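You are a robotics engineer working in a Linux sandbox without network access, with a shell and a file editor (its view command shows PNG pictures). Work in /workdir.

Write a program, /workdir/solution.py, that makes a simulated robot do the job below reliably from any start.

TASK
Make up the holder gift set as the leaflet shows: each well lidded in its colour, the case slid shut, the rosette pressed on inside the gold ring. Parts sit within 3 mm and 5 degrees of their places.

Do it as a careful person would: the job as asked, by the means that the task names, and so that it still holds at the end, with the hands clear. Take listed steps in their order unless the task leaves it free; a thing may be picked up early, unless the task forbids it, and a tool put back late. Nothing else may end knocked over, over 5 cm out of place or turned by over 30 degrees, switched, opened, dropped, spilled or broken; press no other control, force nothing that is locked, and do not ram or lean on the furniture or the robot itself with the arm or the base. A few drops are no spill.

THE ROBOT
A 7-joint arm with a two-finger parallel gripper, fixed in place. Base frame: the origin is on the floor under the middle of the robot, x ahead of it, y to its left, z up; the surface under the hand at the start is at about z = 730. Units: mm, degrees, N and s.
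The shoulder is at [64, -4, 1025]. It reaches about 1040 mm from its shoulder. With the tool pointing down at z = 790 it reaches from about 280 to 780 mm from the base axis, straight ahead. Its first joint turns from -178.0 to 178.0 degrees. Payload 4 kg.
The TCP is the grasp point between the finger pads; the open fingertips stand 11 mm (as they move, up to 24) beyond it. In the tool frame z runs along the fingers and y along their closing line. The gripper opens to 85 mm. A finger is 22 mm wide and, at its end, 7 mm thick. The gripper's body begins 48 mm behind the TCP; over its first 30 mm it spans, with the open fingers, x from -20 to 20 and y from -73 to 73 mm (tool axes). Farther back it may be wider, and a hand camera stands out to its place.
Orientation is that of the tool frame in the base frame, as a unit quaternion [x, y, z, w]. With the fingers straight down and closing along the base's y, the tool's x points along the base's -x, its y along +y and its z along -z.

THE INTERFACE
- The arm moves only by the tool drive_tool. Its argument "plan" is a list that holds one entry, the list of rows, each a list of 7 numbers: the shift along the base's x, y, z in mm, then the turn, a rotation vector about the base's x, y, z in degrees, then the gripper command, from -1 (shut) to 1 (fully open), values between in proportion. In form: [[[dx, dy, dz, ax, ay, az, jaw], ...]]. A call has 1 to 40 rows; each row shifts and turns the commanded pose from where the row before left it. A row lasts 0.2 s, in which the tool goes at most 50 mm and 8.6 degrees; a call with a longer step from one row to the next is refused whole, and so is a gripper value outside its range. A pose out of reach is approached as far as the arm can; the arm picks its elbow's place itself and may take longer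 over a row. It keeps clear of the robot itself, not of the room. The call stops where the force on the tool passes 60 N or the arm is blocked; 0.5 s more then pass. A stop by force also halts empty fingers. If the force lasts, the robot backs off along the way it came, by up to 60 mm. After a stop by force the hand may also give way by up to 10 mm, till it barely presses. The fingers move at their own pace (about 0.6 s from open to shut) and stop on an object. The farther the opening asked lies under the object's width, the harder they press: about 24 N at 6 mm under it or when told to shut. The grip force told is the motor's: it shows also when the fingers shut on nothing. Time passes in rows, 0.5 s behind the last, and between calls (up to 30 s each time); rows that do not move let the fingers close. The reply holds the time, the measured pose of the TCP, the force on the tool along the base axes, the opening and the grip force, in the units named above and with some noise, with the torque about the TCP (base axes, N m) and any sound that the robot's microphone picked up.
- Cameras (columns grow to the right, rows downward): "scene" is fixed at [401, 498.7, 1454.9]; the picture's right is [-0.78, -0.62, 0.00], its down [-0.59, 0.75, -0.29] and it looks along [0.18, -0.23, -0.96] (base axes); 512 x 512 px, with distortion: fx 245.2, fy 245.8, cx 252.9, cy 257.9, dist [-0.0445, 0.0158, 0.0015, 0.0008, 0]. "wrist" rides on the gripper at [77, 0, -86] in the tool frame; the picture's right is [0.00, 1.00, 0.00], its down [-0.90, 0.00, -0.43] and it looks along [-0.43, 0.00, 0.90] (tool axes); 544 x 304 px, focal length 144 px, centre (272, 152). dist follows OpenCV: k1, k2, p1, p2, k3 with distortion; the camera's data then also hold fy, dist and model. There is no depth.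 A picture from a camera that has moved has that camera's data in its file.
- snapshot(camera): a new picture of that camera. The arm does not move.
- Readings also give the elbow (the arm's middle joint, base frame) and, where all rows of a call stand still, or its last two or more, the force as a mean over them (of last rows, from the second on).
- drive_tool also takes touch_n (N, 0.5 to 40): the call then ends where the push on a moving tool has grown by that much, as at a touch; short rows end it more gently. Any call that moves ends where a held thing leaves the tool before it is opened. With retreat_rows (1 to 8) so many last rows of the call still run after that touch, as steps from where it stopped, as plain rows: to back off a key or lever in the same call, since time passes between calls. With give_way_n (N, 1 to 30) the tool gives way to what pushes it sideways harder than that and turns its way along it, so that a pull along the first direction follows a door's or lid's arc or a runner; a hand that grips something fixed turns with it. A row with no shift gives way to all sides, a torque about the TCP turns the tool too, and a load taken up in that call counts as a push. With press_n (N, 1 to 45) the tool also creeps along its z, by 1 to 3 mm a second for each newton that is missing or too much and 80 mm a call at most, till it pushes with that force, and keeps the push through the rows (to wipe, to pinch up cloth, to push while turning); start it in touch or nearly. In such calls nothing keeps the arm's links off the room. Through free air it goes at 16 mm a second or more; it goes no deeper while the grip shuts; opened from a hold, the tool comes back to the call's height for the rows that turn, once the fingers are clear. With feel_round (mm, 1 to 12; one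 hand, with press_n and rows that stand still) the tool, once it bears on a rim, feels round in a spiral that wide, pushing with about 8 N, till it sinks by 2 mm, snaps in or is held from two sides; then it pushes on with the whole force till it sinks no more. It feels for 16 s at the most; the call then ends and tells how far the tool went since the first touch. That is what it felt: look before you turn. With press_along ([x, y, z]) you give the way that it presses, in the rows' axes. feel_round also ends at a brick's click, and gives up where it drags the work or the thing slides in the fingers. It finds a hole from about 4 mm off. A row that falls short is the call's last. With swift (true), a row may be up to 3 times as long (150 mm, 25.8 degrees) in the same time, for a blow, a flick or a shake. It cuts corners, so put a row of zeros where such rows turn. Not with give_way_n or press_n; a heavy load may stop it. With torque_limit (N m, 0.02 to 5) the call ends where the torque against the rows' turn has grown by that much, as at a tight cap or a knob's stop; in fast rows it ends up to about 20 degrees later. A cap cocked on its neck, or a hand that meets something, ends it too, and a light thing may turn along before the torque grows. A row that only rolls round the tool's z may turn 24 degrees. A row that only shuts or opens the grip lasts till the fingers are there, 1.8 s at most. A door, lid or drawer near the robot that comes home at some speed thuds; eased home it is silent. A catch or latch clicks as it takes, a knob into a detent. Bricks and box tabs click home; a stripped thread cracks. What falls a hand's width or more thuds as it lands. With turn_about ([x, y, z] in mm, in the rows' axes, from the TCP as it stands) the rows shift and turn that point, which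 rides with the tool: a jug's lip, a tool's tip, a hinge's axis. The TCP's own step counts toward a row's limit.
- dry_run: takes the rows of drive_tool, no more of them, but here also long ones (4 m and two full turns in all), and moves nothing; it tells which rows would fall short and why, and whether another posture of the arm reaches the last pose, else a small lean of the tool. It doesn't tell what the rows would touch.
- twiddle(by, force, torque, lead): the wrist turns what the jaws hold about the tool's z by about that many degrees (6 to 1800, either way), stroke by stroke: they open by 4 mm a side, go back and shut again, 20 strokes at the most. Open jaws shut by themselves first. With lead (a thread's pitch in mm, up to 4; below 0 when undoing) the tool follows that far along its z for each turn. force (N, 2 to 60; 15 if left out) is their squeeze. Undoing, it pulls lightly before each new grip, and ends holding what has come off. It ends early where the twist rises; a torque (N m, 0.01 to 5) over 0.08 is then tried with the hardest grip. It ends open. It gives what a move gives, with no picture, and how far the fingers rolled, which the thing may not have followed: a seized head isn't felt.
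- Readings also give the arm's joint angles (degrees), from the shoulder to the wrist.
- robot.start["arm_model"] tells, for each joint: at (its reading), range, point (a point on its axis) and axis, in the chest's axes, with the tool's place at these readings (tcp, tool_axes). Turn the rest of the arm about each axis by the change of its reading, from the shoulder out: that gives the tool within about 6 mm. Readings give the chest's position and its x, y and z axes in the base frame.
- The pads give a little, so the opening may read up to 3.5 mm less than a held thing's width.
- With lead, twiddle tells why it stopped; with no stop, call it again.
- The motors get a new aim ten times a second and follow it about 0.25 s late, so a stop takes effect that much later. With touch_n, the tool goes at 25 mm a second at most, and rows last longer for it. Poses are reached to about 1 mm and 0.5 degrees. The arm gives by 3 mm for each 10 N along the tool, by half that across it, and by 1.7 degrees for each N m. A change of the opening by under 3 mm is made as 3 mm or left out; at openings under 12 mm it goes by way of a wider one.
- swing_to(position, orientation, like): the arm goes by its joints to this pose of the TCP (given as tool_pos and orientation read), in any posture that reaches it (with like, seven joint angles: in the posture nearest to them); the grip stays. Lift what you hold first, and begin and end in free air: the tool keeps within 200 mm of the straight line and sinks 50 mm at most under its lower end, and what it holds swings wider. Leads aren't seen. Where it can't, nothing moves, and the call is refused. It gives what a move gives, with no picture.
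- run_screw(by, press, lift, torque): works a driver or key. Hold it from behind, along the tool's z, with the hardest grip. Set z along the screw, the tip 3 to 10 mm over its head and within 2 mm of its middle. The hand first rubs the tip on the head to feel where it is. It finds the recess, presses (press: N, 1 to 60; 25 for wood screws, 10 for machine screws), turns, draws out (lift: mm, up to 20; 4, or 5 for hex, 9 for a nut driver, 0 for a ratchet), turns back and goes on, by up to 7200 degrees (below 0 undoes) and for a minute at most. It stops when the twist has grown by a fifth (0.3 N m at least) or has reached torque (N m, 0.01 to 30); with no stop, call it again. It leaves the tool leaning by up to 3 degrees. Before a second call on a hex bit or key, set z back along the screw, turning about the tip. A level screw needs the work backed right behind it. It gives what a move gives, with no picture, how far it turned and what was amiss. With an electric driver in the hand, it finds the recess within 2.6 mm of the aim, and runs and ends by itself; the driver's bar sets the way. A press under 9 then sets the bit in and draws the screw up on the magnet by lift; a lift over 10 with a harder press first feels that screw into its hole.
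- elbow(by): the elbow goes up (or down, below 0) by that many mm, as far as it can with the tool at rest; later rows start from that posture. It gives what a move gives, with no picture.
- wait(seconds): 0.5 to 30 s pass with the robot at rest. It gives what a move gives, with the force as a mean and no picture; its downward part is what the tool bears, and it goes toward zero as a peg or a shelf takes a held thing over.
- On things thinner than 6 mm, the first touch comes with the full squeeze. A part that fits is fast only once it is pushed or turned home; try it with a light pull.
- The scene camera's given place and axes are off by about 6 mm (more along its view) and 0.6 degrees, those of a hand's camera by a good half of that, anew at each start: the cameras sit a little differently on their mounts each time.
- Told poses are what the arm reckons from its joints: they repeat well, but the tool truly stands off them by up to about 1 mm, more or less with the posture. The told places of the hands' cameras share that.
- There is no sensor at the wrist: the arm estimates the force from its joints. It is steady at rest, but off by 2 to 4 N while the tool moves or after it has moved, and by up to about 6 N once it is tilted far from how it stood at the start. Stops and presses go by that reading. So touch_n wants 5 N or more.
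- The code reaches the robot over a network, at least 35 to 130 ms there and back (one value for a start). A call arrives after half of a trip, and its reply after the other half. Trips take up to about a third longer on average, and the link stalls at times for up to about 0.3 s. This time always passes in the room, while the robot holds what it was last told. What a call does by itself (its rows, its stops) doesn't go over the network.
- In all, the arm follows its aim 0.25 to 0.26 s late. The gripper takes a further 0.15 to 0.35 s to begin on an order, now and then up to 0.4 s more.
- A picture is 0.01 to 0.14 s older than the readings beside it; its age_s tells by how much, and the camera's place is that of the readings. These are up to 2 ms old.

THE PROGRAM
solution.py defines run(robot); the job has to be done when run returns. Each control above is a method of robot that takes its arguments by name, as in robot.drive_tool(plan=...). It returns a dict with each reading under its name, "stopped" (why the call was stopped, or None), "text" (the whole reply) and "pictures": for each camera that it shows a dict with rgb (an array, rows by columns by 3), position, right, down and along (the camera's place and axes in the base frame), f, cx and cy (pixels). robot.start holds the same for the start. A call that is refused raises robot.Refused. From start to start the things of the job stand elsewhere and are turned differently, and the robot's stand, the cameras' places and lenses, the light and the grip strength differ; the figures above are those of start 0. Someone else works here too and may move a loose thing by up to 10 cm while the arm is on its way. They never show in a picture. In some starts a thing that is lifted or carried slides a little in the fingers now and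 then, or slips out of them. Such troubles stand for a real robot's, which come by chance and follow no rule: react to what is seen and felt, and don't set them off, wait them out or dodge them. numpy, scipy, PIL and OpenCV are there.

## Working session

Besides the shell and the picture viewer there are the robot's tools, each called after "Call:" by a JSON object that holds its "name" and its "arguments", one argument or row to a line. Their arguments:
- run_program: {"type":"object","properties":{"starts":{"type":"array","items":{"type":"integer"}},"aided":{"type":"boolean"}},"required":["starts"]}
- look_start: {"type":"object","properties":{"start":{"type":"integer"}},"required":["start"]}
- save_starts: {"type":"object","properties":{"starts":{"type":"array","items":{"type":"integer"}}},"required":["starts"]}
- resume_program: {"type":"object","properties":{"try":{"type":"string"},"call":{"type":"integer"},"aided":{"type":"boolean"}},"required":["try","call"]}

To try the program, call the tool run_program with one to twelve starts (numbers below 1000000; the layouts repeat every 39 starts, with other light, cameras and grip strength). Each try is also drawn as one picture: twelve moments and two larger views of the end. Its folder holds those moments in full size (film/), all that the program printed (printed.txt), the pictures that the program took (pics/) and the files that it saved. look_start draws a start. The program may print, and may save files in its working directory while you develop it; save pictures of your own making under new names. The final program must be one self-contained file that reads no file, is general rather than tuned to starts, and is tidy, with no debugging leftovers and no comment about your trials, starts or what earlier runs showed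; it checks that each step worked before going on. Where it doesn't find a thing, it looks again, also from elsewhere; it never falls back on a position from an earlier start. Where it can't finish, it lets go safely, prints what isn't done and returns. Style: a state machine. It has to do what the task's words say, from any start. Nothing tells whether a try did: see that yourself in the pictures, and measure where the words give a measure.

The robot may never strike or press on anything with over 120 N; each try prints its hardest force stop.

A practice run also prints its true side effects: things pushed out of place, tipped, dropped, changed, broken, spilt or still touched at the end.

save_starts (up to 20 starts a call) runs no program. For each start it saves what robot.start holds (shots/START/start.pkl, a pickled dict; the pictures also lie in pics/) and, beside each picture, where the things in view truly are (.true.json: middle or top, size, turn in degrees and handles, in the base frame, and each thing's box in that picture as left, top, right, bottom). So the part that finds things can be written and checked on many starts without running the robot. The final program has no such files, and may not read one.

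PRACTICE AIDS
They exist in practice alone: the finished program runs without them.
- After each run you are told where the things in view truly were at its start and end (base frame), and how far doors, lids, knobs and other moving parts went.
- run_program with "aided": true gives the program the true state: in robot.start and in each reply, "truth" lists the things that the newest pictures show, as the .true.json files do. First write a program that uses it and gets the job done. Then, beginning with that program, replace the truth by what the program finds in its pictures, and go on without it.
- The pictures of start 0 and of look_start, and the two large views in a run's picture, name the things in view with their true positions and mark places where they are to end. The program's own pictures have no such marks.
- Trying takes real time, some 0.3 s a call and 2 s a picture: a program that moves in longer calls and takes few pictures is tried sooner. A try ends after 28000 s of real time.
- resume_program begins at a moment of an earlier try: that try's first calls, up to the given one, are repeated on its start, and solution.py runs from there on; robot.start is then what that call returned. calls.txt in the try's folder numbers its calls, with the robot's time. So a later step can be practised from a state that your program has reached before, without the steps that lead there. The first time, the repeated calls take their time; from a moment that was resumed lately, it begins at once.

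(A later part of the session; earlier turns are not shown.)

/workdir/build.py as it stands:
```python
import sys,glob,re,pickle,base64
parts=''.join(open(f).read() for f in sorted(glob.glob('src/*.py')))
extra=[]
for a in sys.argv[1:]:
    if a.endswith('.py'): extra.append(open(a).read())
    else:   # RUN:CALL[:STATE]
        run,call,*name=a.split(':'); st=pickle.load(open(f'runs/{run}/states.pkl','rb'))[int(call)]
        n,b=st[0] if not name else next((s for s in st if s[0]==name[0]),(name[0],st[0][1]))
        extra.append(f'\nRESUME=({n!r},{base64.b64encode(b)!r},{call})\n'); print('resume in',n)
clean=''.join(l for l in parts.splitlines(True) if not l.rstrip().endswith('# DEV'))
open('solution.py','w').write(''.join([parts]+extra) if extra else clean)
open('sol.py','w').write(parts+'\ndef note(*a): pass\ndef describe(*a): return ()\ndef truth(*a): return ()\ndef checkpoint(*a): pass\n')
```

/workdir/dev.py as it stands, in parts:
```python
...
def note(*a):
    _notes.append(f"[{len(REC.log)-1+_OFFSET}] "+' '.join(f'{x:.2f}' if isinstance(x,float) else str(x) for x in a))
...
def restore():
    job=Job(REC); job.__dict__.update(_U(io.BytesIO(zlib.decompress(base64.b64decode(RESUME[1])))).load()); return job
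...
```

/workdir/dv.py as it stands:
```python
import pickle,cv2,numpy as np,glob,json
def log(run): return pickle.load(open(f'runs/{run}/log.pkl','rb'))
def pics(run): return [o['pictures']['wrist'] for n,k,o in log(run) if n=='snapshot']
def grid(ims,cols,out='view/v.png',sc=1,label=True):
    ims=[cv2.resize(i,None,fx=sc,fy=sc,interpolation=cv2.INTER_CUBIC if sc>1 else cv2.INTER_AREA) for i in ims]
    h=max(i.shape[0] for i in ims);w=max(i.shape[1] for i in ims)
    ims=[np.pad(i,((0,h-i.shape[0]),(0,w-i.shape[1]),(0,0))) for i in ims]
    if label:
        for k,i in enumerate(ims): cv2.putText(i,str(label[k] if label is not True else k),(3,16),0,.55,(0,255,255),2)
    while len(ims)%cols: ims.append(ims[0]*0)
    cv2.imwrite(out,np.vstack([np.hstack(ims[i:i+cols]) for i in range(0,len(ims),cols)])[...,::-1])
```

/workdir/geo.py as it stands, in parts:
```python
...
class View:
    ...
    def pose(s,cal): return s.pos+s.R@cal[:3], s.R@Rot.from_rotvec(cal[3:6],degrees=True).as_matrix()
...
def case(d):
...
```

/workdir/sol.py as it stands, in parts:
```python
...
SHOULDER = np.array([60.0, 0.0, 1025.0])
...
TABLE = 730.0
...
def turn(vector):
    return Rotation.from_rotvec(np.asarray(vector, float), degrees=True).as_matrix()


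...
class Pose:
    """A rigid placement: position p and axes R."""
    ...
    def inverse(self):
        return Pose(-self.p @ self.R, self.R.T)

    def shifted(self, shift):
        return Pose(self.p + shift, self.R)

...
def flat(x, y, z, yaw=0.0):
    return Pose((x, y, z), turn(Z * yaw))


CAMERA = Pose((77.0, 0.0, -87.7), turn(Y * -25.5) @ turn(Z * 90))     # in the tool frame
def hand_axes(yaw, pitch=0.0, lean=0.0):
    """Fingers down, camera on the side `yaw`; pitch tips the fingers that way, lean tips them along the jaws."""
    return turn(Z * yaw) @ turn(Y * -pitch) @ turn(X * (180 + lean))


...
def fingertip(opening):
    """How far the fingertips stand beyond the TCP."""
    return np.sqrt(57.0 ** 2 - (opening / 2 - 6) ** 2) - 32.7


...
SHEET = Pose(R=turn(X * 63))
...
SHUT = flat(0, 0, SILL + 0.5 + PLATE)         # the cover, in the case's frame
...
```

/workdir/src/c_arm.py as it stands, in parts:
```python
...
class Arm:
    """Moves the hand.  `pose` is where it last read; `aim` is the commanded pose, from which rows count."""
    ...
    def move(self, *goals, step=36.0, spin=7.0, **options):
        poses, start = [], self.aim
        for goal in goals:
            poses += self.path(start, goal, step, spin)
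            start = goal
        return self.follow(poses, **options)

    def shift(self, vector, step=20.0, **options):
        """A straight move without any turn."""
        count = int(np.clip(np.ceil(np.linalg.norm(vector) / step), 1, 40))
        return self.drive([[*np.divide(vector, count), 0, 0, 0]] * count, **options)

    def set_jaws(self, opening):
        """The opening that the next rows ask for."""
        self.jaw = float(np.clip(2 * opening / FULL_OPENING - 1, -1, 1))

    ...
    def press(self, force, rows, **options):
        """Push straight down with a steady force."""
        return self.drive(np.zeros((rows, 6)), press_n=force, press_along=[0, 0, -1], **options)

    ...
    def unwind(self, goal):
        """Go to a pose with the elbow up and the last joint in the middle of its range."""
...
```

```bash
cd /workdir && for s in 1 5 6 7; do echo "-- $s"; awk '/== herd/{f=1} f' runs/042_start$s/notes.txt | grep -v '== \|  edge\|squeeze' | cut -c1-130 | sed 's/  */ /g'; done
```

```text
-- 1
[208] seen rosette 0.8543426 [-355.2 -206.8 0. ] ERR [ 0.3 -1. 0.5] yaw 17.0 tilt 0
[208] inset 68.89
[208] push [ 95.9 -14. 0. ] tip 0.00
[215] seen rosette 0.8304132 [-333.4 -210.6 0. ] ERR [ 0.8 -0.6 0.5] yaw 18.3 tilt 0
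[217] seen rosette 0.8094027 [-333.7 -211.9 0. ] ERR [ 0.5 -2. 0.5] yaw 10.0 tilt 0
[217] inset 63.96
[217] push [95.9 -8.4 0. ] tip 0.00
[224] seen rosette 0.80202866 [-295.2 -216.8 0. ] ERR [ 0.1 -2. 0.5] yaw 4.0 tilt 0
[226] seen rosette 0.8413773 [-295.2 -216.4 0. ] ERR [ 0.1 -1.5 0.5] yaw 4.0 tilt 0
[226] inset 59.16
[226] push [ 0.2 -63.2 0. ] tip 0.00
[233] seen rosette 0.8990402 [-294.6 -262.2 0. ] ERR [ 0.7 -0.6 0.5] yaw 19.7 tilt 0
[233] inset 13.33
[243] over ERR [-0.4 -1.6 0.3] yaw 3.2 tilt 8
[245] touch [-0.1 0.1 -1.1] [-1.7 0.6 1.5]
[249] result [ 3.3 -1.6 0. ] ERR [ 1.3 -2. 0.6] yaw -18.1 tilt 0 | place ERR [-2. -0.4 0.6] yaw -18.1 tilt 0
[252] pressed [ 0.5 0.7 -1.2] [-2.4 0.1 11.9]
[255] result [ 3.3 -1.5 0. ] ERR [ 1.4 -1.9 0.6] yaw -18.1 tilt 0 | place ERR [-2. -0.4 0.6] yaw -18.1 tilt 0
-- 5
[221] seen rosette 0.77854764 [-141.7 -148. 0. ] ERR [-0.7 0.8 0.5] yaw -5.3 tilt 0
[221] inset 127.12
[221] push [-174.8 -76.3 0. ] tip 0.00
[232] seen rosette 0.81228864 [-154.3 -151.3 0. ] ERR [-1.3 1.1 0.5] yaw -6.3 tilt 0
[232] inset 123.64
[232] push [-174.8 -72.8 0. ] tip 0.00
[243] seen rosette 0.8228199 [-165.9 -154.3 0. ] ERR [-1.6 0.9 0.5] yaw -7.3 tilt 0
[243] inset 121.03
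[243] push [-134.2 -71.3 0. ] tip 0.00
[250] seen rosette 0.86016595 [-184.1 -162.5 0. ] ERR [-1.4 1.2 0.5] yaw -9.3 tilt 0
[252] seen rosette 0.79407287 [-184. -163.2 0. ] ERR [-1.3 0.4 0.5] yaw -9.3 tilt 0
[252] inset 111.72
[252] push [-134.5 -61.4 0. ] tip 0.00
[259] seen rosette 0.8522469 [-196.2 -167. 0. ] ERR [-0.7 0.9 0.5] yaw -8.3 tilt 0
[261] seen rosette 0.80091 [-196.4 -167.8 0. ] ERR [-0.9 0.1 0.5] yaw -8.3 tilt 0
[261] inset 107.25
[261] push [-134.7 -56.6 0. ] tip 0.00
[268] seen rosette 0.8383903 [-211.6 -173.3 0. ] ERR [-1.3 0.9 0.5] yaw -8.3 tilt 0
[270] seen rosette 0.7792239 [-211.7 -173.6 0. ] ERR [-1.4 0.7 0.5] yaw -8.3 tilt 0
[270] inset 100.74
[270] push [-93.8 -51.8 0. ] tip 0.00
[277] seen rosette 0.78328705 [-223.9 -179.8 0. ] ERR [-0.1 0.8 0.5] yaw -9.3 tilt 0
-- 6
[220] seen rosette 0.8184985 [-174.8 -250.1 0. ] ERR [-0.3 0.1 0.5] yaw 5.7 tilt 0
[220] inset 25.14
[220] push [95. 37.4 0. ] tip 0.00
[227] seen rosette 0.846116 [-164.8 -245.2 0. ] ERR [-0.9 1.5 0.5] yaw 19.3 tilt 0
[229] seen rosette 0.80631834 [-164.5 -246. 0. ] ERR [-0.7 0.6 0.5] yaw 2.7 tilt 0
[229] inset 29.36
[229] push [95.1 33. 0. ] tip 0.00
[236] seen rosette 0.8005028 [-150.6 -240.4 0. ] ERR [-0.8 0.5 0.5] yaw 1.7 tilt 0
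[238] seen rosette 0.80939734 [-150. -241.4 0. ] ERR [-0.2 -0.4 0.5] yaw 1.7 tilt 0
[238] inset 33.38
[238] push [95.3 28.4 0. ] tip 0.00
[245] seen rosette 0.85164434 [-130.8 -235.5 0. ] ERR [-0.8 1.2 0.5] yaw 10.0 tilt 0
[247] seen rosette 0.8055283 [-130.2 -236.7 0. ] ERR [-0.2 -0.1 0.5] yaw 1.7 tilt 0
[247] inset 38.48
[247] push [54.5 25.2 0. ] tip 0.00
[254] seen rosette 0.7981388 [-117. -231.3 0. ] ERR [-0.4 0.3 0.5] yaw -0.3 tilt 0
[256] seen rosette 0.80283904 [-116.7 -231.6 0. ] ERR [-0.1 0. 0.5] yaw -17.0 tilt 0
[256] inset 43.23
[256] push [55.2 18.9 0. ] tip 0.00
[263] seen rosette 0.80335957 [ -99.4 -226.8 0. ] ERR [-0.5 -0.2 0.5] yaw -19.0 tilt 0
[265] seen rosette 0.79485595 [ -98.4 -227.1 0. ] ERR [ 0.5 -0.5 0.5] yaw 14.3 tilt 0
[265] inset 47.90
[265] push [ 0.1 -51.9 0. ] tip 0.00
[272] seen rosette 0.8323848 [ -98.1 -241.5 0. ] ERR [ 0. -0. 0.5] yaw 2.7 tilt 0
[274] seen rosette 0.8261 [ -98. -241.7 0. ] ERR [ 0.1 -0.2 0.5] yaw -5.7 tilt 0
[274] inset 33.51
[274] push [ -0.1 -37.5 0. ] tip 0.00
[281] seen rosette 0.8209518 [ -98. -264. 0.] ERR [-0.6 -0.6 0.5] yaw -1.7 tilt 0
[281] inset 11.24
[291] over ERR [-1. 0.4 0.3] yaw -10.3 tilt 8
[293] touch [ 0.3 -0.4 -1.1] [-2.8 -1.8 5.4]
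[297] result [ 2.7 -2.5 0. ] ERR [ 0.6 -2.1 0.6] yaw 9.7 tilt 0 | place ERR [-2.1 0.4 0.6] yaw 9.7 tilt 0
[300] pressed [ 0.3 0.9 -0.6] [-3.1 -3.1 12.6]
[304] result [ 2.9 -1.6 0. ] ERR [ 0.8 -1.2 0.6] yaw 9.7 tilt 0 | place ERR [-2.1 0.4 0.6] yaw 9.7 tilt 0
-- 7
[212] seen rosette 0.82624424 [-237.6 154.9 0. ] ERR [0.4 1.2 0.5] yaw 9.7 tilt 0
[212] inset 427.93
[212] push [ 0. -199.7 0. ] tip 15.00
[227] seen rosette 0.8084897 [-235.9 143.8 0. ] ERR [1.3 0.7 0.5] yaw 11.7 tilt 0
[227] inset 416.83
[227] push [ 0. -199.7 0. ] tip 15.00
[234] seen rosette 0.8289958 [-235.7 -32.8 0. ] ERR [1.5 0.2 0.5] yaw 16.7 tilt 0
[234] inset 240.24
[234] push [ 0. -244.2 0. ] tip 0.00
[241] seen rosette 0.84229314 [-233.2 -261.3 0. ] ERR [ 2.3 -2.8 0.5] yaw 17.7 tilt 0
[241] inset 14.56
```

```bash
cd /workdir && cat > exp9.py <<'E'

def main(r):
    job=restore(); arm=job.arm; F=job.bench.frame
    def tr():
        o=r.log[-1][2]; t=[t for t in o['truth'] if 'rosette' in t['name']][0]
        return F.inverse()(t['centre'])*(1,1,0),t['tilt']
    sign=-1
    for style,op,h0,h1,limit in [('fork',12,2.5,2.5,8),('fork',12,2,8,8),('fork',12,2,5,8),('fork',12,6,6,8),('pad',56,3,3,8),('pad',56,2,8,8),('fork',12,2.5,2.5,14),('fork',28,2,8,8)]:
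        for rep in range(3):
            c,_=tr(); sign=-1 if c[0]>-230 else 1
            way=X*sign; lead=30 if style=='fork' else -9
            axes=hand_axes(90 if style=='pad' else 90-sign*90*(-1 if False else 1)*-1)
            axes=hand_axes(90 if style=='pad' else 0)
            arm.set_jaws(op)
            a=F@Pose(c-way*(lead+6)+Z*(h0+fingertip(op)),axes)
            arm.move(arm.aim.shifted(Z*(TABLE+75-arm.aim.p[2])),a.shifted(Z*30)); r.snapshot(camera='wrist'); arm.move(a,step=6)
            ok=arm.shift(F.R@(way*66+Z*(h1-h0)),6,touch_n=limit)
            c2,tilt=tr(); note(style,op,h0,h1,limit,'ok' if ok else 'JAM',c2-c,tilt,F.inverse()(arm.pose.p)-c2,arm.force)
            arm.shift(F.R@(way*-6))
E
python3 build.py dev.py 042_start5:221:herd exp9.py 2>&1 | tail -1; grep '== herd' runs/042_start5/notes.txt | head -3
```

```text
KeyError: 221
[219] == herd
[226] == herd
[230] == herd
```

```bash
cd /workdir && python3 build.py dev.py 042_start5:219:herd exp9.py
```

```text
resume in herd
```

Call:
{"name": "resume_program", "arguments": {
  "try": "042_start5",
  "call": 219,
  "aided": true
}}

```text
start 5: the program ran to its end; ended at 551 s after 120 calls; force stops 0; side effects: none; picture: runs/043_start5/film.png
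truly, at the start (base frame, mm): waxed holder block middle [308.0, 493.0, 746.0], turned 106.0 degrees; waxed holder block middle [270.0, 355.0, 746.0], turned 15.0 degrees; waxed holder block middle [404.0, 417.0, 746.0], turned 19.0 degrees; knobbed lid middle [142.0, 349.0, 743.0], turned 27.0 degrees; knobbed lid middle [488.0, 171.0, 743.0], turned -126.0 degrees; knobbed lid middle [475.0, 47.0, 743.0], turned -69.0 degrees; knobbed lid middle [410.0, 115.0, 743.0], turned 153.0 degrees; knobbed lid middle [612.0, 107.0, 743.0], turned -153.0 degrees; knobbed lid middle [532.0, 92.0, 743.0], turned -61.0 degrees; sliding fretwork lid middle [721.0, -60.0, 750.0], turned -159.0 degrees; stick-on rosette middle [320.0, 280.0, 740.0], turned -68.0 degrees
truly, at the end (base frame, mm): sliding fretwork lid middle [527.0, 282.0, 802.0], turned -45.0 degrees; stick-on rosette middle [279.0, 327.0, 740.0], turned -111.0 degrees; wooden collar middle [100.0, 484.0, 754.0], turned -49.0 degrees; narrow ribbon reel middle [59.0, 525.0, 763.0], turned 130.0 degrees; presentation case middle [524.0, 285.0, 766.0], turned -45.0 degrees; narrow ribbon reel middle [18.0, 566.0, 763.0], turned 130.0 degrees
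```

```bash
cd /workdir && cat runs/043*/notes.txt | sed 's/  */ /g'
```

```text
[220] STOP stopped in row 10: the held thing left the tool; the commanded pose is now the measured one
[223] fork 12 2.50 2.50 8 JAM [-9.9 1.4 0. ] 0 [39.4 0.4 25.1] [-0.4 0.3 0.2]
[228] fork 12 2.50 2.50 8 JAM [-21.9 -0.7 0. ] 0 [37.3 0.9 26.8] [ 0.6 0.8 -0.3]
[233] fork 12 2.50 2.50 8 JAM [-38.9 -0.7 0. ] 0 [37.3 0.1 26.6] [ 0.3 2. -0.2]
[238] fork 12 2 8 8 JAM [-12.7 1.4 0. ] 0 [36.3 -1.3 27.6] [ 0. 1.1 -0.3]
[243] fork 12 2 8 8 JAM [-29. 0.7 0. ] 0 [36.2 -0.9 29.4] [-0.1 1.5 -0.6]
[248] fork 12 2 8 8 JAM [24. -0. 0.] 0 [-37.9 -0.2 28.6] [ 0.6 1.8 -0.7]
[253] fork 12 2 5 8 JAM [-27.6 0.7 0. ] 0 [38.2 -0.5 27.2] [ 0.5 -0.5 -2. ]
[258] fork 12 2 5 8 JAM [24. -0. 0.] 0 [-37.5 0.8 27.6] [1.4 0.1 0. ]
[263] fork 12 2 5 8 JAM [17. -0. 0.] 0 [-39.2 -0.2 27. ] [-0.2 -0.2 -0.2]
[268] fork 12 6 6 8 JAM [-14.1 0. 0. ] 0 [37. -0.4 29.9] [ 0.1 1. -1.5]
[273] fork 12 6 6 8 JAM [46.7 -0.1 0. ] 0 [-35. 0.4 30.8] [ 0. 0.4 -0.8]
[278] fork 12 6 6 8 JAM [-41. 0.1 0. ] 0 [35.6 -0.2 30.2] [ 0.4 2.4 -0.4]
[283] pad 56 3 3 8 JAM [-19.8 1.4 0. ] 0 [ 2.3 -1.3 22.8] [ 1.5 0. -0.5]
[288] pad 56 3 3 8 JAM [18.4 -0. 0. ] 0 [-3. 0.4 23.3] [ 0. -0.2 -0.5]
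[293] pad 56 3 3 8 JAM [-11.3 0. 0. ] 0 [-2.6 -0.1 23.4] [ 0.4 0.6 -0.9]
[298] pad 56 2 8 8 JAM [29. -0.7 0. ] 0 [ 1.1 0.8 24.2] [ 0.3 0. -0.7]
[303] pad 56 2 8 8 JAM [-17.7 0.7 0. ] 0 [-1.7 -0.8 23.2] [ 1.2 -0.4 -0.7]
[308] pad 56 2 8 8 JAM [-31.1 0. 0. ] 0 [ 1.6 -0.1 24.8] [1.6 0.6 0.1]
[313] fork 12 2.50 2.50 14 ok [59.4 -0.1 0. ] 0 [-29.7 -0.1 26.3] [ 0.2 1.8 -0.7]
[318] fork 12 2.50 2.50 14 ok [-54.4 -0.6 0. ] 0 [28.5 0.9 26.9] [ 4.4 -4.2 2.2]
[323] fork 12 2.50 2.50 14 ok [59.4 -0.1 0. ] 0 [-29.3 -0.5 26.7] [ 0.7 0.9 -1. ]
[328] fork 28 2 8 8 JAM [-17.7 0.7 0. ] 0 [31.5 0.2 27.9] [0.9 0.4 0.6]
[333] fork 28 2 8 8 JAM [-24.7 0.7 0. ] 0 [32. -1.2 28.6] [1.2 0.2 0. ]
[338] fork 28 2 8 8 JAM [31.8 -0.7 0. ] 0 [-32. 1.5 30.2] [-0.2 -0.6 -1.4]
```

```bash
cd /workdir && python3 - <<'E'
from dv import *
L=log('043_start5'); print(L[0][2]['text'][:600]); print(L[1][2]['text']); 
E
grep -n '== ' runs/042_start1/notes.txt | tail -5
cat > exp10.py <<'E'

def main(r):
    job=restore(); arm=job.arm; F=job.bench.case.pose
    def tr():
        o=r.log[-1][2]; t=[t for t in o['truth'] if 'rosette' in t['name']][0]
        return F.inverse()(t['centre']),t['tilt'],t['yaw']
    def probe(sign):
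        r.snapshot(camera='wrist'); c,*_=tr(); c[2]=SHUT.p[2]; way=X*sign; op=12
        arm.set_jaws(op); a=F@Pose(c-way*33+Z*(3+fingertip(op)),hand_axes(0))
        arm.move(arm.aim.shifted(Z*(TABLE+125-arm.aim.p[2])),a.shifted(Z*30)); r.snapshot(camera='wrist'); arm.move(a,step=6)
        for k in range(7):
            arm.shift(F.R@way*1.2); o=r.wait(seconds=0.5); note('  probe',F.inverse()(arm.pose.p),F.R.T@o['wrist_force'],*tr())
        arm.shift(F.R@way*-8); note('  after',*tr()); arm.shift(Z*30)
    probe(-1)
    for f in (20,30):
        r.snapshot(camera='wrist'); c,*_=tr(); arm.set_jaws(0)
        top=F@Pose((c[0],c[1],SHUT.p[2]+21+fingertip(0)),hand_axes(0))
        arm.move(top.shifted(Z*15)); arm.move(top.shifted(Z*3),step=5); arm.press(f,25); note('press',f,arm.pose.p-top.p,arm.force,*tr()); arm.shift(Z*20)
        probe(1 if f==20 else -1)
E
python3 build.py dev.py 042_start1:255 exp10.py
```

```text
taken
t: 385.9
tool_pos: [461.3, 246.0, 826.9]
orientation: [0.98, 0.195, 0.031, 0.002]
wrist_force: [-1.3, -1.8, 3.1]
moment: [0.01, 0.05, 0.12]
gripper_width: 7.1
grasp_force: 0.1
joint angles: [11.8, 39.7, -31.5, 101.9, 31.4, 44.0, -37.1]
elbow: [321.9, 48.0, 1350.9]
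joints allow a turn about the tool's z of: [220.0, -240.0]
chest position: [-0.1, -0.2, 1024.9]
chest axes: [[1.0, 0.0, 0.0001], [0.0, 1.0, 0.0001], [-0.0001, -0.0001, 1.0]]
stopped in row 10: the held thing left the tool; the commanded pose is now the measured one
211:[233] == pinch
215:[239] == stick
218:[247] == press
222:[255] == choose
223:[255] == finish
resume in choose
```

Call:
{"name": "resume_program", "arguments": {
  "try": "042_start1",
  "call": 255,
  "aided": true
}}

```text
start 1: the program ran to its end; ended at 527 s after 70 calls; force stops 0; side effects: none; picture: runs/044_start1/film.png
truly, at the start (base frame, mm): waxed holder block middle [335.0, 411.0, 746.0], turned 48.0 degrees; waxed holder block middle [423.0, 553.0, 746.0], turned -149.0 degrees; waxed holder block middle [365.0, 302.0, 746.0], turned -152.0 degrees; knobbed lid middle [404.0, 210.0, 743.0], turned -68.0 degrees; knobbed lid middle [642.0, 130.0, 743.0], turned -174.0 degrees; knobbed lid middle [528.0, 185.0, 743.0], turned -56.0 degrees; knobbed lid middle [433.0, 450.0, 743.0], turned 154.0 degrees; knobbed lid middle [705.0, 194.0, 743.0], turned 51.0 degrees; knobbed lid middle [520.0, 49.0, 743.0], turned 55.0 degrees; sliding fretwork lid middle [713.0, 10.0, 748.0], turned -136.0 degrees; stick-on rosette middle [164.0, 426.0, 740.0], turned -107.0 degrees
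truly, at the end (base frame, mm): waxed holder block middle [609.0, 271.0, 752.0], turned -135.0 degrees; waxed holder block middle [559.0, 320.0, 752.0], turned -135.0 degrees; knobbed lid middle [526.0, 384.0, 775.0], turned -54.0 degrees; knobbed lid middle [494.0, 353.0, 775.0], turned 154.0 degrees; knobbed lid middle [625.0, 286.0, 775.0], turned 66.0 degrees; knobbed lid middle [595.0, 256.0, 775.0], turned 85.0 degrees; sliding fretwork lid middle [565.0, 317.0, 802.0], turned -45.0 degrees; stick-on rosette middle [561.0, 321.0, 806.0], turned 151.0 degrees; presentation case middle [559.0, 320.0, 766.0], turned -45.0 degrees; leaflet middle [803.0, 411.0, 863.0], turned -49.0 degrees
```

```bash
cd /workdir && cat runs/044*/notes.txt | sed 's/  */ /g'
```

```text
[261] probe [32.1 0.6 93.2] [-0.6 0.4 0.4] [ 1.2 0.7 76. ] 0 153.00
[263] probe [31.4 1.5 93.2] [-0.6 0.4 0. ] [ 1.2 0.7 76. ] 0 153.00
[265] probe [30.7 1. 93.3] [0.7 0.3 0.9] [ 1.2 0.7 76. ] 0 153.00
[267] probe [30.2 1. 93.3] [-0.3 0.6 0.2] [-1.6 0.6 76. ] 0 152.00
[269] probe [28.2 1.1 93. ] [-0.5 0.9 0.2] [-1.6 0.6 76. ] 0 152.00
[271] probe [27. 0.9 93.3] [-0.4 0.8 0.2] [-2.3 1.4 76. ] 0 152.00
[273] probe [25.3 1. 93.2] [0.1 0.6 0.1] [-3.7 1.4 76. ] 0 151.00
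[274] after [-3.7 1.4 76. ] 0 151.00
[279] press 20 [ 0.9 0.8 -1.4] [-5.6 -3.3 20. ] [-3.7 1.4 76. ] 0 151.00
[286] probe [-36.1 1.6 93.4] [ 0.6 -0.4 -0.3] [-3.7 1.4 76. ] 0 151.00
[288] probe [-34.3 1.4 93.3] [-0.1 0.2 -0.7] [-3.7 1.4 76. ] 0 151.00
[290] probe [-33.2 1.1 93.4] [-0.3 0.1 -0.6] [-3.7 1.4 76. ] 0 151.00
[292] probe [-31.8 1.1 93.5] [-0.3 0.3 -0.7] [-2.3 1.4 76. ] 0 151.00
[294] probe [-30.6 1.3 93.4] [-0.8 0.4 -0.8] [-0.9 1.4 76. ] 0 151.00
[296] probe [-29.8 0.4 93.2] [-0.5 0.8 -1.3] [-0.2 0.6 76. ] 0 151.00
[298] probe [-28.6 0.6 93.5] [-0.4 0.9 -1.5] [ 1.9 1.4 76. ] 0 151.00
[299] after [ 1.9 1.4 76. ] 0 151.00
[304] press 30 [ 0.8 0.7 -1.5] [-7.6 -4.7 29.8] [ 1.9 1.4 76. ] 0 151.00
[311] probe [33.7 1.5 93.3] [0.1 0.8 0.5] [ 1.9 1.4 76. ] 0 151.00
[313] probe [32.3 1.3 93. ] [ 0.4 1.1 -0.1] [ 1.9 1.4 76. ] 0 151.00
[315] probe [31. 1.2 93. ] [ 0.8 0.9 -0.1] [ 1.9 1.4 76. ] 0 151.00
[317] probe [31.2 1.3 93.1] [1.2 0.1 0.1] [ 1.9 1.4 76. ] 0 151.00
[319] probe [29. 1.4 93.3] [ 1.2 0.4 -0.5] [ 0.5 1.4 76. ] 0 151.00
[321] probe [28.3 1.5 93.4] [ 0.8 0.7 -0.2] [-0.9 1.4 76. ] 0 151.00
[323] probe [27.5 1.9 93.9] [ 0.9 0.6 -0.2] [-0.9 1.4 76. ] 0 151.00
[324] after [-0.9 1.4 76. ] 0 151.00
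```

```bash
cd /workdir && cat > exp11.py <<'E'

def main(r):
    arm=Arm(r)
    def get(name):
        return [t for t in r.log[-1][2]['truth'] if name in t['name']][0]
    if r.start['t']<5: arm.unwind(Pose(SHOULDER+turn(Z*50)@(470,0,0),hand_axes(45,15)))
    r.snapshot(camera='wrist'); F=flat(*get('case')['centre'][:2],730,-45)
    base=0 if get('rosette')['centre'][2]<750 else SHUT.p[2]
    def tr():
        t=get('rosette'); return F.inverse()(t['centre']),t['tilt'],t['yaw']
    def probe(sign):
        r.snapshot(camera='wrist'); c,*_=tr(); c[2]=base; way=X*sign; op=12
        arm.set_jaws(op); a=F@Pose(c-way*33+Z*(3+fingertip(op)),hand_axes(0))
        arm.move(arm.aim.shifted(Z*max(0,TABLE+base+70-arm.aim.p[2])),a.shifted(Z*60)); r.snapshot(camera='wrist'); arm.move(a,step=6)
        for k in range(6):
            arm.shift(F.R@way*1.3); o=r.wait(seconds=0.5); note('  probe',F.inverse()(arm.pose.p),F.R.T@o['wrist_force'],*tr())
        arm.shift(F.R@way*-8); note('  after',*tr()); arm.shift(Z*30)
    probe(1 if base==0 else -1)
    for f,s in ((20,-1 if base==0 else 1),(40,1 if base==0 else -1)):
        r.snapshot(camera='wrist'); c,*_=tr(); arm.set_jaws(0)
        top=F@Pose((c[0],c[1],base+21+fingertip(0)),hand_axes(0))
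        arm.move(top.shifted(Z*15)); arm.move(top.shifted(Z*3),step=5); arm.press(f,40); note('press',f,arm.pose.p-top.p,arm.force,*tr()); arm.shift(Z*20)
        probe(s)
E
python3 build.py dev.py exp11.py
```

```text
(no output)
```

Call:
{"name": "run_program", "arguments": {
  "starts": [13],
  "aided": true
}}

```text
start 13: the program ran to its end; ended at 86 s after 66 calls; force stops 0; side effects: set rosette broken; picture: runs/045_start13/film.png
truly, at the start (base frame, mm): waxed holder block middle [264.0, 434.0, 746.0], turned 52.0 degrees; waxed holder block middle [296.0, 343.0, 746.0], turned 52.0 degrees; waxed holder block middle [386.0, 642.0, 746.0], turned 79.0 degrees; knobbed lid middle [355.0, 283.0, 743.0], turned -148.0 degrees; knobbed lid middle [388.0, 449.0, 743.0], turned 42.0 degrees; knobbed lid middle [485.0, 211.0, 743.0], turned -70.0 degrees; knobbed lid middle [186.0, 514.0, 743.0], turned 50.0 degrees; knobbed lid middle [469.0, 571.0, 743.0], turned 27.0 degrees; knobbed lid middle [753.0, 253.0, 743.0], turned -7.0 degrees; sliding fretwork lid middle [612.0, 33.0, 752.0], turned -45.0 degrees; stick-on rosette middle [335.0, 498.0, 740.0], turned -45.0 degrees; wooden collar middle [100.0, 554.0, 754.0], turned -49.0 degrees; presentation case middle [525.0, 356.0, 766.0], turned -45.0 degrees; narrow ribbon reel middle [59.0, 595.0, 763.0], turned 130.0 degrees
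truly, at the end (base frame, mm): waxed holder block middle [264.0, 434.0, 746.0], turned 52.0 degrees; waxed holder block middle [296.0, 343.0, 746.0], turned 52.0 degrees; waxed holder block middle [386.0, 642.0, 746.0], turned 79.0 degrees; knobbed lid middle [355.0, 283.0, 743.0], turned -148.0 degrees; knobbed lid middle [430.0, 499.0, 743.0], turned 34.0 degrees; knobbed lid middle [485.0, 211.0, 743.0], turned -70.0 degrees; knobbed lid middle [186.0, 514.0, 743.0], turned 50.0 degrees; knobbed lid middle [469.0, 571.0, 743.0], turned 27.0 degrees; knobbed lid middle [753.0, 253.0, 743.0], turned -7.0 degrees; sliding fretwork lid middle [612.0, 33.0, 752.0], turned -45.0 degrees; stick-on rosette middle [337.0, 499.0, 735.0], turned -45.0 degrees; wooden collar middle [100.0, 554.0, 754.0], turned -49.0 degrees; narrow ribbon reel middle [59.0, 595.0, 763.0], turned 130.0 degrees; presentation case middle [525.0, 356.0, 766.0], turned -45.0 degrees; narrow ribbon reel middle [18.0, 636.0, 763.0], turned 130.0 degrees; narrow ribbon reel middle [-23.0, 677.0, 763.0], turned 130.0 degrees
```

Call:
{"name": "resume_program", "arguments": {
  "try": "041_start13",
  "call": 297,
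  "aided": true
}}

```text
start 13: the program ran to its end; ended at 589 s after 65 calls; force stops 0; side effects: set rosette broken; picture: runs/046_start13/film.png
truly, at the start (base frame, mm): waxed holder block middle [264.0, 434.0, 746.0], turned 52.0 degrees; waxed holder block middle [296.0, 343.0, 746.0], turned 52.0 degrees; waxed holder block middle [386.0, 642.0, 746.0], turned 79.0 degrees; knobbed lid middle [355.0, 283.0, 743.0], turned -148.0 degrees; knobbed lid middle [388.0, 449.0, 743.0], turned 42.0 degrees; knobbed lid middle [485.0, 211.0, 743.0], turned -70.0 degrees; knobbed lid middle [186.0, 514.0, 743.0], turned 50.0 degrees; knobbed lid middle [469.0, 571.0, 743.0], turned 27.0 degrees; knobbed lid middle [753.0, 253.0, 743.0], turned -7.0 degrees; sliding fretwork lid middle [612.0, 33.0, 752.0], turned -45.0 degrees; stick-on rosette middle [335.0, 498.0, 740.0], turned -45.0 degrees; wooden collar middle [100.0, 554.0, 754.0], turned -49.0 degrees; presentation case middle [525.0, 356.0, 766.0], turned -45.0 degrees; narrow ribbon reel middle [59.0, 595.0, 763.0], turned 130.0 degrees
truly, at the end (base frame, mm): waxed holder block middle [526.0, 357.0, 752.0], turned 45.0 degrees; waxed holder block middle [576.0, 308.0, 752.0], turned 45.0 degrees; knobbed lid middle [493.0, 422.0, 775.0], turned -148.0 degrees; knobbed lid middle [463.0, 392.0, 775.0], turned -34.0 degrees; knobbed lid middle [591.0, 324.0, 775.0], turned -71.0 degrees; knobbed lid middle [561.0, 293.0, 774.0], turned 11.0 degrees; sliding fretwork lid middle [531.0, 352.0, 802.0], turned -45.0 degrees; stick-on rosette middle [523.0, 355.0, 804.0], turned -135.0 degrees; presentation case middle [525.0, 357.0, 766.0], turned -45.0 degrees;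 leaflet middle [739.0, 529.0, 863.0], turned -48.0 degrees
```

```bash
cd /workdir && cat runs/045*/notes.txt runs/046*/notes.txt | sed 's/  */ /g'
```

```text
[8] probe [-266.4 -33.1 26.7] [ 1.2 -1.2 1. ] [-234.8 -33.9 10. ] 0 -45.00
[10] probe [-265.1 -33.9 26.6] [ 0.8 -0.6 0.7] [-234.8 -33.9 10. ] 0 -45.00
[12] probe [-263.8 -33.5 26.7] [ 0.8 -0.9 0.6] [-234.8 -33.9 10. ] 0 -45.00
[14] probe [-263.2 -33.4 26.8] [-0.8 -1.3 -0.1] [-234.8 -33.9 10. ] 0 -45.00
[16] probe [-263. -33.2 26.9] [-2.7 -1.6 0.2] [-234.8 -33.9 10. ] 0 -45.00
[18] probe [-262.5 -33.5 27.3] [-3.9 -1.1 -0.2] [-234.8 -33.9 10. ] 0 -45.00
[19] after [-234.8 -33.9 10. ] 0 -45.00
[24] press 20 [ 1.9 1.8 -0.7] [-2.8 -5.2 19.5] [-234.8 -33.9 10. ] 0 -45.00
[31] probe [-203.7 -33.3 27.9] [ 0.3 -1.6 1. ] [-234.8 -33.9 10. ] 0 -45.00
[33] probe [-204.8 -33.7 27.8] [ 1.1 -1. 0.7] [-234.8 -33.9 10. ] 0 -45.00
[35] probe [-205.3 -33.8 27.8] [ 1.1 -1. 0.2] [-234.8 -33.9 10. ] 0 -45.00
[37] probe [-205.8 -33.7 27.9] [ 3. -0.2 0.5] [-234.8 -33.9 10. ] 0 -45.00
[39] probe [-206.1 -33.5 28.1] [ 3.8 -1.1 1. ] [-234.8 -33.9 10. ] 0 -45.00
[41] probe [-206.3 -33.5 28.3] [ 5.9 -1.4 1.3] [-234.8 -33.9 10. ] 0 -45.00
[42] after [-234.8 -33.9 10. ] 0 -45.00
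[47] press 40 [ 4. 9.1 -12.4] [-0.4 -0.3 39.9] [-236.2 -26.9 4. ] 0 -45.00
[54] probe [-268.2 -31.2 27.3] [ 0.4 -1.5 2.2] [-234.8 -31.1 5. ] 0 -45.00
[56] probe [-266.7 -31.7 27.2] [ 1.6 -0.6 2.2] [-234.8 -31.1 5. ] 0 -45.00
[58] probe [-265.4 -31.3 27.1] [ 1.8 -0.6 2. ] [-234.8 -31.1 5. ] 0 -45.00
[60] probe [-264.2 -31. 27.2] [ 1.4 -0.4 1.5] [-234.8 -31.1 5. ] 0 -45.00
[62] probe [-262. -31.7 26.8] [ 0.4 -0.7 2.6] [-234.1 -31.8 5. ] 0 -45.00
[64] probe [-260.9 -31.4 26.9] [-0.1 -0.3 2.2] [-234.1 -31.8 5. ] 0 -45.00
[65] after [-234.1 -31.8 5. ] 0 -45.00
[7] probe [35.2 -2.4 94.3] [-0.1 -1.1 0.6] [ 2.8 -1.4 76. ] 0 -135.00
[9] probe [33.9 -1.8 94.4] [-0.9 -1.6 0.4] [ 2.8 -1.4 76. ] 0 -135.00
[11] probe [32.6 -2.3 94.2] [-1.5 -1.6 -0.3] [ 2.8 -1.4 76. ] 0 -135.00
[13] probe [31.3 -1.6 94.5] [-1.2 -1.1 1. ] [ 2.8 -1.4 76. ] 0 -135.00
[15] probe [29.6 -2.1 93.7] [-1.1 -1.3 1.2] [ 0.7 -2.1 76. ] 0 -135.00
[17] probe [28.7 -2.4 93.9] [-0.3 -1.6 1.1] [-0. -2.8 76. ] 0 -135.00
[18] after [-0. -2.8 76. ] 0 -135.00
[23] press 20 [ 1.1 0.8 -0.8] [-3.9 -4.5 20.8] [ 0. -1.4 76. ] 0 -135.00
[30] probe [-31.8 -1.7 94.6] [ 0.6 -0.6 2. ] [ 0. -1.4 76. ] 0 -135.00
[32] probe [-30.8 -1.5 94.3] [ 1.2 -0.6 1.4] [ 0. -1.4 76. ] 0 -135.00
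[34] probe [-29.8 -1.1 94.4] [ 0.4 -0.7 1.7] [ 0. -1.4 76. ] 0 -135.00
[36] probe [-27.7 -1.3 94.5] [ 1.1 -1.1 1.6] [ 0. -1.4 76. ] 0 -135.00
[38] probe [-27.4 -1.3 94.6] [-0.1 -0.5 1.6] [ 0.7 -2.1 76. ] 0 -135.00
[40] probe [-25.6 -1.6 94.2] [-0.8 -0.1 -0.1] [ 2.8 -2.8 76. ] 0 -135.00
[41] after [ 2.8 -2.8 76. ] 0 -135.00
[46] press 40 [ 3.5 2.5 -13.5] [-4.4 -5.9 40. ] [ 2.8 -1.4 72. ] 0 -135.00
[53] probe [34.1 -1. 93.7] [ 1.3 -0.4 2.1] [ 2.8 -1.4 74. ] 0 -135.00
[55] probe [33. -1.3 93.8] [ 2.2 -1.2 2. ] [ 2.8 -1.4 74. ] 0 -135.00
[57] probe [32. -1.6 93.7] [ 2. -0.8 1.8] [ 2.8 -1.4 74. ] 0 -135.00
[59] probe [29.8 -0.7 93.9] [ 2.2 -1.3 1.9] [ 2.8 -1.4 74. ] 0 -135.00
[61] probe [28.6 -1.3 93.7] [ 2.5 -1. 1.7] [ 2.1 -2.1 74. ] 0 -135.00
[63] probe [27.7 -1.4 93.6] [ 3. -0.2 2.1] [-0. -2.8 74. ] 0 -135.00
[64] after [-0. -2.8 74. ] 0 -135.00
```

```bash
cd /workdir && python3 - <<'E'
from dv import *
L=log('041_start13')
for i in (2,292,298):
    print(i,[t for t in L[i][2]['truth'] if 'rosette' in t['name'] or 'slid' in t['name']])
print(L[298][2].keys(), L[295][2].keys())
E
ls runs/041_start13 runs/041_start13/film start0 start0/pics; cat start0/pics/*wrist*.json | head -40
```

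```text
2 [{'name': 'sliding fretwork lid', 'centre': [612.0, 33.0, 752.0], 'size': [234.0, 119.0, 20.0], 'yaw': -45.0, 'tilt': 0, 'foot_top_z': [742.0, 762.0]}, {'name': 'stick-on rosette', 'centre': [335.0, 498.0, 740.0], 'size': [44.0, 44.0, 21.0], 'yaw': -45.0, 'tilt': 0, 'foot_top_z': [730.0, 751.0]}]
292 [{'name': 'sliding fretwork lid', 'centre': [528.0, 354.0, 802.0], 'size': [234.0, 119.0, 20.0], 'yaw': -45.0, 'tilt': 0, 'foot_top_z': [792.0, 812.0]}, {'name': 'stick-on rosette', 'centre': [526.0, 354.0, 806.0], 'size': [44.0, 44.0, 21.0], 'yaw': -135.0, 'tilt': 0, 'foot_top_z': [796.0, 817.0]}]
298 [{'name': 'sliding fretwork lid', 'centre': [528.0, 354.0, 802.0], 'size': [234.0, 119.0, 20.0], 'yaw': -45.0, 'tilt': 0, 'foot_top_z': [792.0, 812.0]}, {'name': 'stick-on rosette', 'centre': [526.0, 354.0, 806.0], 'size': [44.0, 44.0, 21.0], 'yaw': -135.0, 'tilt': 0, 'foot_top_z': [796.0, 817.0]}]
dict_keys(['stopped', 'text', 'taken', 'truth', 'pictures']) dict_keys(['stopped', 'text', 't', 'tool_pos', 'orientation', 'wrist_force', 'mean force', 'moment', 'gripper_width', 'grasp_force', 'joint angles', 'elbow', "joints allow a turn about the tool's z of", 'chest position', 'chest axes', 'truth', 'pictures'])
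runs/041_start13:
calls.txt
film
film.png
log.pkl
notes.txt
pics
printed.txt
solution.py

runs/041_start13/film:
00_0s.png
01_28s.png
02_56s.png
03_82s.png
04_105s.png
05_133s.png
06_170s.png
07_216s.png
08_270s.png
09_341s.png
10_428s.png
11_513s.png

start0:
pics

start0/pics:
000_scene.json
000_scene.png
000_wrist.json
000_wrist.png
{"position": [270.5, 300.3, 1134.0], "right": [0.0001, 1.0, 0.0007], "down": [0.9031, -0.0003, 0.4293], "along": [0.4293, 0.0006, -0.9031], "f": 143.6, "cx": 272.0, "cy": 152.0, "age_s": 0.046}
```

View /workdir/start0/pics/000_wrist.png

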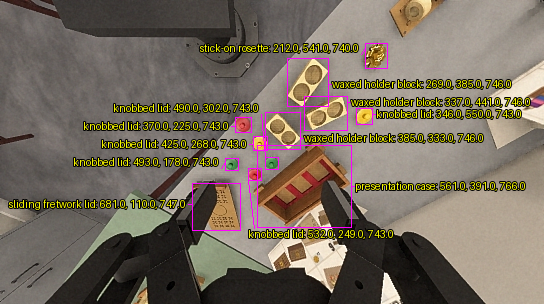

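```bash
cd /workdir && cat leaf.py; ls -t view | head -40; ls pics | head
```

```text
from geo import *
ims=[]
for s in range(39):
    p=pickle.load(open(f'shots/{s}/start.pkl','rb'))['pictures']['scene']
    R=np.array([p['right'],p['down'],p['along']]);K=np.array([[p['f'],0,p['cx']],[0,p['fy'],p['cy']],[0,0,1]])
    xs=np.arange(-20,560,1.8);ys=np.arange(330,60,-1.8);up=V*np.sin(np.radians(27))+Z*np.cos(np.radians(27))
    P=V*790+Z*730+xs[None,:,None]*U+ys[:,None,None]*up
    uv=cv2.projectPoints(((P-p['position'])@R.T).reshape(-1,3),np.zeros(3),np.zeros(3),K,np.array(p['dist'],float))[0].reshape(len(ys),len(xs),2).astype(np.float32)
    im=cv2.remap(p['rgb'],uv[...,0],uv[...,1],cv2.INTER_CUBIC).astype(np.float32)
    w=np.percentile(im.reshape(-1,3),90,axis=0);im=im/w*230;g=im.mean(2,keepdims=True);im=np.clip(g+(im-g)*1.8,0,255).astype(np.uint8).copy()
    cv2.putText(im,str(s),(3,15),0,.6,(0,0,255),2);ims.append(im)
ims+=[ims[0]*0]*3
cv2.imwrite('view/v.png',np.vstack([np.hstack(ims[i:i+6]) for i in range(0,42,6)])[...,::-1])
v.png
v2.png
scene32.png
scene24.png
scene16.png
scene8.png
scene0.png
```

```bash
cd /workdir && cat > exp12.py <<'E'

def main(r):
    arm=Arm(r)
    arm.unwind(Pose(SHOULDER+turn(Z*40)@(470,0,0),hand_axes(45,15)))
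    o=r.snapshot(camera='wrist'); t=[t for t in o['truth'] if 'leaflet' in t['name']][0]; note(t)
    F=flat(*t['centre'][:2],730,t['yaw']); n=F.R@SHEET.R[:,2]
    for x,up in ((-100,0),(100,0),(-100,-70),(100,-70),(0,-70),(100,70),(-100,70)):
        c=np.array(t['centre'])+F.R[:,0]*x+F.R@SHEET.R[:,1]*up+n*190
        axes=hand_axes(F.yaw-90,-(63-25.5)) 
        arm.unwind(Pose(c-axes@CAMERA.p,axes)); r.snapshot(camera='wrist')
E
python3 build.py dev.py exp12.py; python3 - <<'E'
from sol import *
print((hand_axes(-90,-(63-25.5))@CAMERA.R)[:,2], SHEET.R[:,2], hand_axes(-90,-(63-25.5))[:,2])
E
```

```text
[-3.08378010e-16  8.91006524e-01 -4.53990500e-01] [ 0.         -0.89100652  0.4539905 ] [-2.57636871e-16  6.08761429e-01 -7.93353340e-01]
```

Call:
{"name": "run_program", "arguments": {
  "starts": [6],
  "aided": true
}}

```text
start 6: the program crashed; ended at 8 s after 2 calls; force stops 0; side effects: none; picture: runs/047_start6/film.png
truly, at the start (base frame, mm): waxed holder block middle [438.0, 533.0, 746.0], turned -131.0 degrees; waxed holder block middle [362.0, 454.0, 746.0], turned 135.0 degrees; waxed holder block middle [421.0, 388.0, 746.0], turned 46.0 degrees; knobbed lid middle [384.0, 305.0, 743.0], turned -138.0 degrees; knobbed lid middle [444.0, 279.0, 743.0], turned -43.0 degrees; knobbed lid middle [488.0, 229.0, 743.0], turned -49.0 degrees; knobbed lid middle [498.0, 355.0, 743.0], turned -54.0 degrees; knobbed lid middle [563.0, 304.0, 743.0], turned -51.0 degrees; knobbed lid middle [589.0, 232.0, 743.0], turned -40.0 degrees; sliding fretwork lid middle [730.0, 108.0, 752.0], turned -13.0 degrees; stick-on rosette middle [296.0, 374.0, 740.0], turned -124.0 degrees; presentation case middle [596.0, 426.0, 766.0], turned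 -45.0 degrees
truly, at the end (base frame, mm): waxed holder block middle [438.0, 533.0, 746.0], turned -131.0 degrees; waxed holder block middle [362.0, 454.0, 746.0], turned 135.0 degrees; waxed holder block middle [421.0, 388.0, 746.0], turned 46.0 degrees; knobbed lid middle [384.0, 305.0, 743.0], turned -138.0 degrees; knobbed lid middle [444.0, 279.0, 743.0], turned -43.0 degrees; knobbed lid middle [488.0, 229.0, 743.0], turned -49.0 degrees; knobbed lid middle [498.0, 355.0, 743.0], turned -54.0 degrees; knobbed lid middle [563.0, 304.0, 743.0], turned -51.0 degrees; knobbed lid middle [589.0, 232.0, 743.0], turned -40.0 degrees; sliding fretwork lid middle [730.0, 108.0, 752.0], turned -13.0 degrees; stick-on rosette middle [296.0, 374.0, 740.0], turned -124.0 degrees; presentation case middle [596.0, 426.0, 766.0], turned -45.0 degrees
Traceback (most recent call last):
  File "solution.py", line 1656, in run
    try: main(REC)
         ~~~~^^^^^
  File "solution.py", line 1663, in main
    o=r.snapshot(camera='wrist'); t=[t for t in o['truth'] if 'leaflet' in t['name']][0]; note(t)
                                    ~~~~~~~~~~~~~~~~~~~~~~~~~~~~~~~~~~~~~~~~~~~~~~~~~^^^
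IndexError: list index out of range
```

```bash
cd /workdir && python3 - <<'E'
from dv import *
import glob
r=glob.glob('runs/047*')[0][5:]
P=pics(r); print(len(P))
grid([np.rot90(p['rgb'],2) for p in P[1:]][:6],2,sc=1.5)
E
```

```text
1Traceback (most recent call last):
  File "<stdin>", line 5, in <module>
  File "/workdir/dv.py", line 6, in grid
    h=max(i.shape[0] for i in ims);w=max(i.shape[1] for i in ims)
ValueError: max() iterable argument is empty
```

View /workdir/view/v.png

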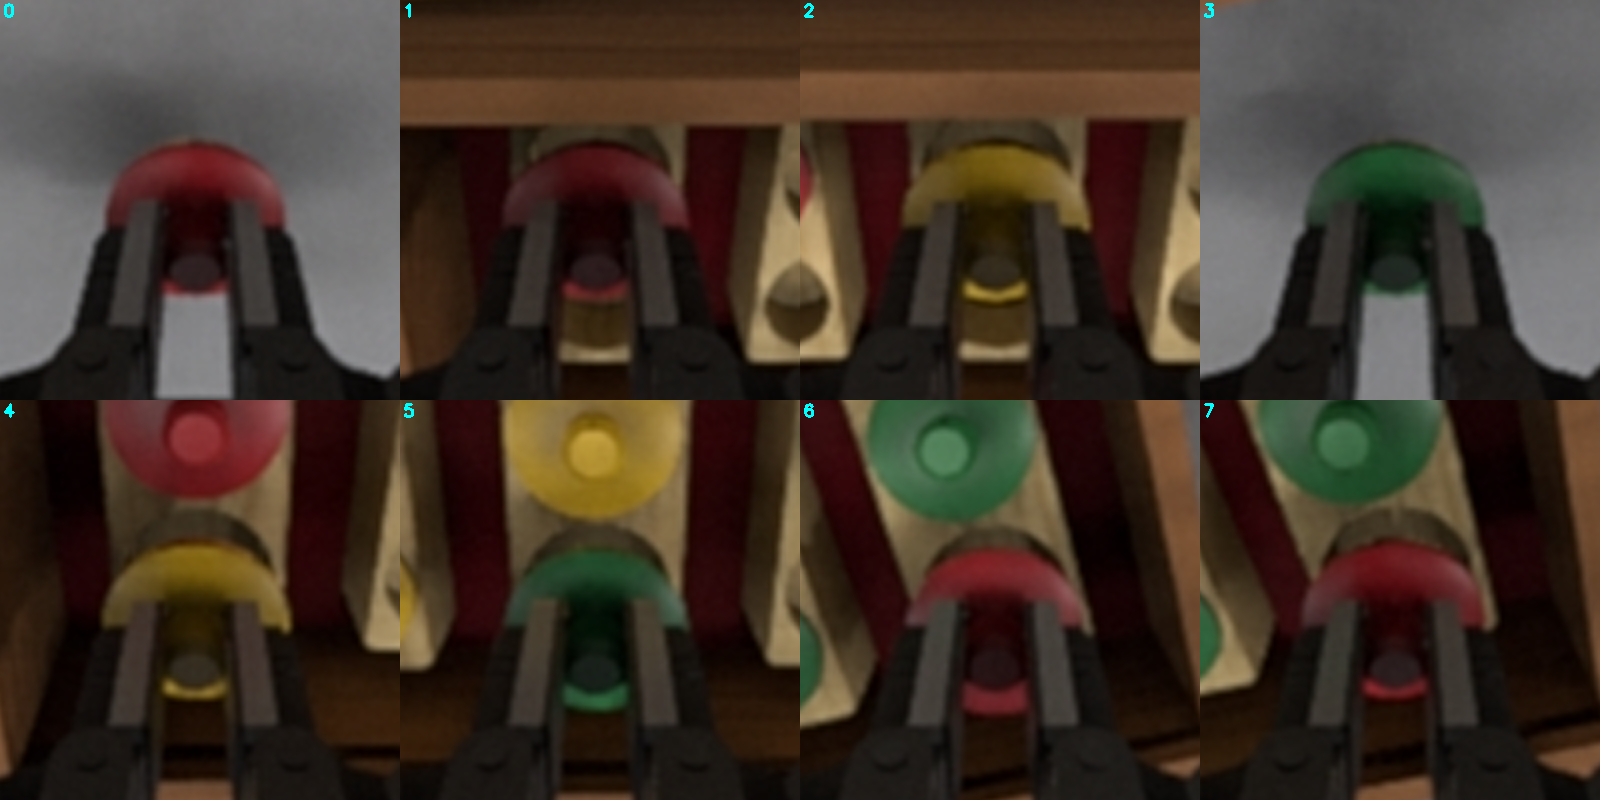

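```bash
cd /workdir && sed -i "s/t=\[t for t in o\['truth'\] if 'leaflet' in t\['name'\]\]\[0\]; note(t)/t={'centre':[705.,609.,863.],'yaw':-44.}/" exp12.py && python3 build.py dev.py exp12.py
```

```text
(no output)
```

Call:
{"name": "run_program", "arguments": {
  "starts": [6],
  "aided": true
}}

```text
start 6: the program ran to its end; ended at 58 s after 16 calls; force stops 0; side effects: none; picture: runs/048_start6/film.png
truly, at the start (base frame, mm): waxed holder block middle [438.0, 533.0, 746.0], turned -131.0 degrees; waxed holder block middle [362.0, 454.0, 746.0], turned 135.0 degrees; waxed holder block middle [421.0, 388.0, 746.0], turned 46.0 degrees; knobbed lid middle [384.0, 305.0, 743.0], turned -138.0 degrees; knobbed lid middle [444.0, 279.0, 743.0], turned -43.0 degrees; knobbed lid middle [488.0, 229.0, 743.0], turned -49.0 degrees; knobbed lid middle [498.0, 355.0, 743.0], turned -54.0 degrees; knobbed lid middle [563.0, 304.0, 743.0], turned -51.0 degrees; knobbed lid middle [589.0, 232.0, 743.0], turned -40.0 degrees; sliding fretwork lid middle [730.0, 108.0, 752.0], turned -13.0 degrees; stick-on rosette middle [296.0, 374.0, 740.0], turned -124.0 degrees; presentation case middle [596.0, 426.0, 766.0], turned -45.0 degrees
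truly, at the end (base frame, mm): waxed holder block middle [438.0, 533.0, 746.0], turned -131.0 degrees; waxed holder block middle [362.0, 454.0, 746.0], turned 135.0 degrees; waxed holder block middle [421.0, 388.0, 746.0], turned 46.0 degrees; knobbed lid middle [384.0, 305.0, 743.0], turned -138.0 degrees; knobbed lid middle [444.0, 279.0, 743.0], turned -43.0 degrees; knobbed lid middle [488.0, 229.0, 743.0], turned -49.0 degrees; knobbed lid middle [498.0, 355.0, 743.0], turned -54.0 degrees; knobbed lid middle [563.0, 304.0, 743.0], turned -51.0 degrees; knobbed lid middle [589.0, 232.0, 743.0], turned -40.0 degrees; sliding fretwork lid middle [730.0, 108.0, 752.0], turned -13.0 degrees; stick-on rosette middle [296.0, 374.0, 740.0], turned -124.0 degrees; leaflet middle [712.0, 611.0, 863.0], turned -44.0 degrees; presentation case middle [596.0, 426.0, 766.0], turned -45.0 degrees
```

```bash
cd /workdir && python3 - <<'E'
from dv import *
P=pics('048_start6'); print(len(P))
grid([np.rot90(p['rgb'],2) for p in P[1:]][:6],2,sc=1.5)
E
```

```text
8
```

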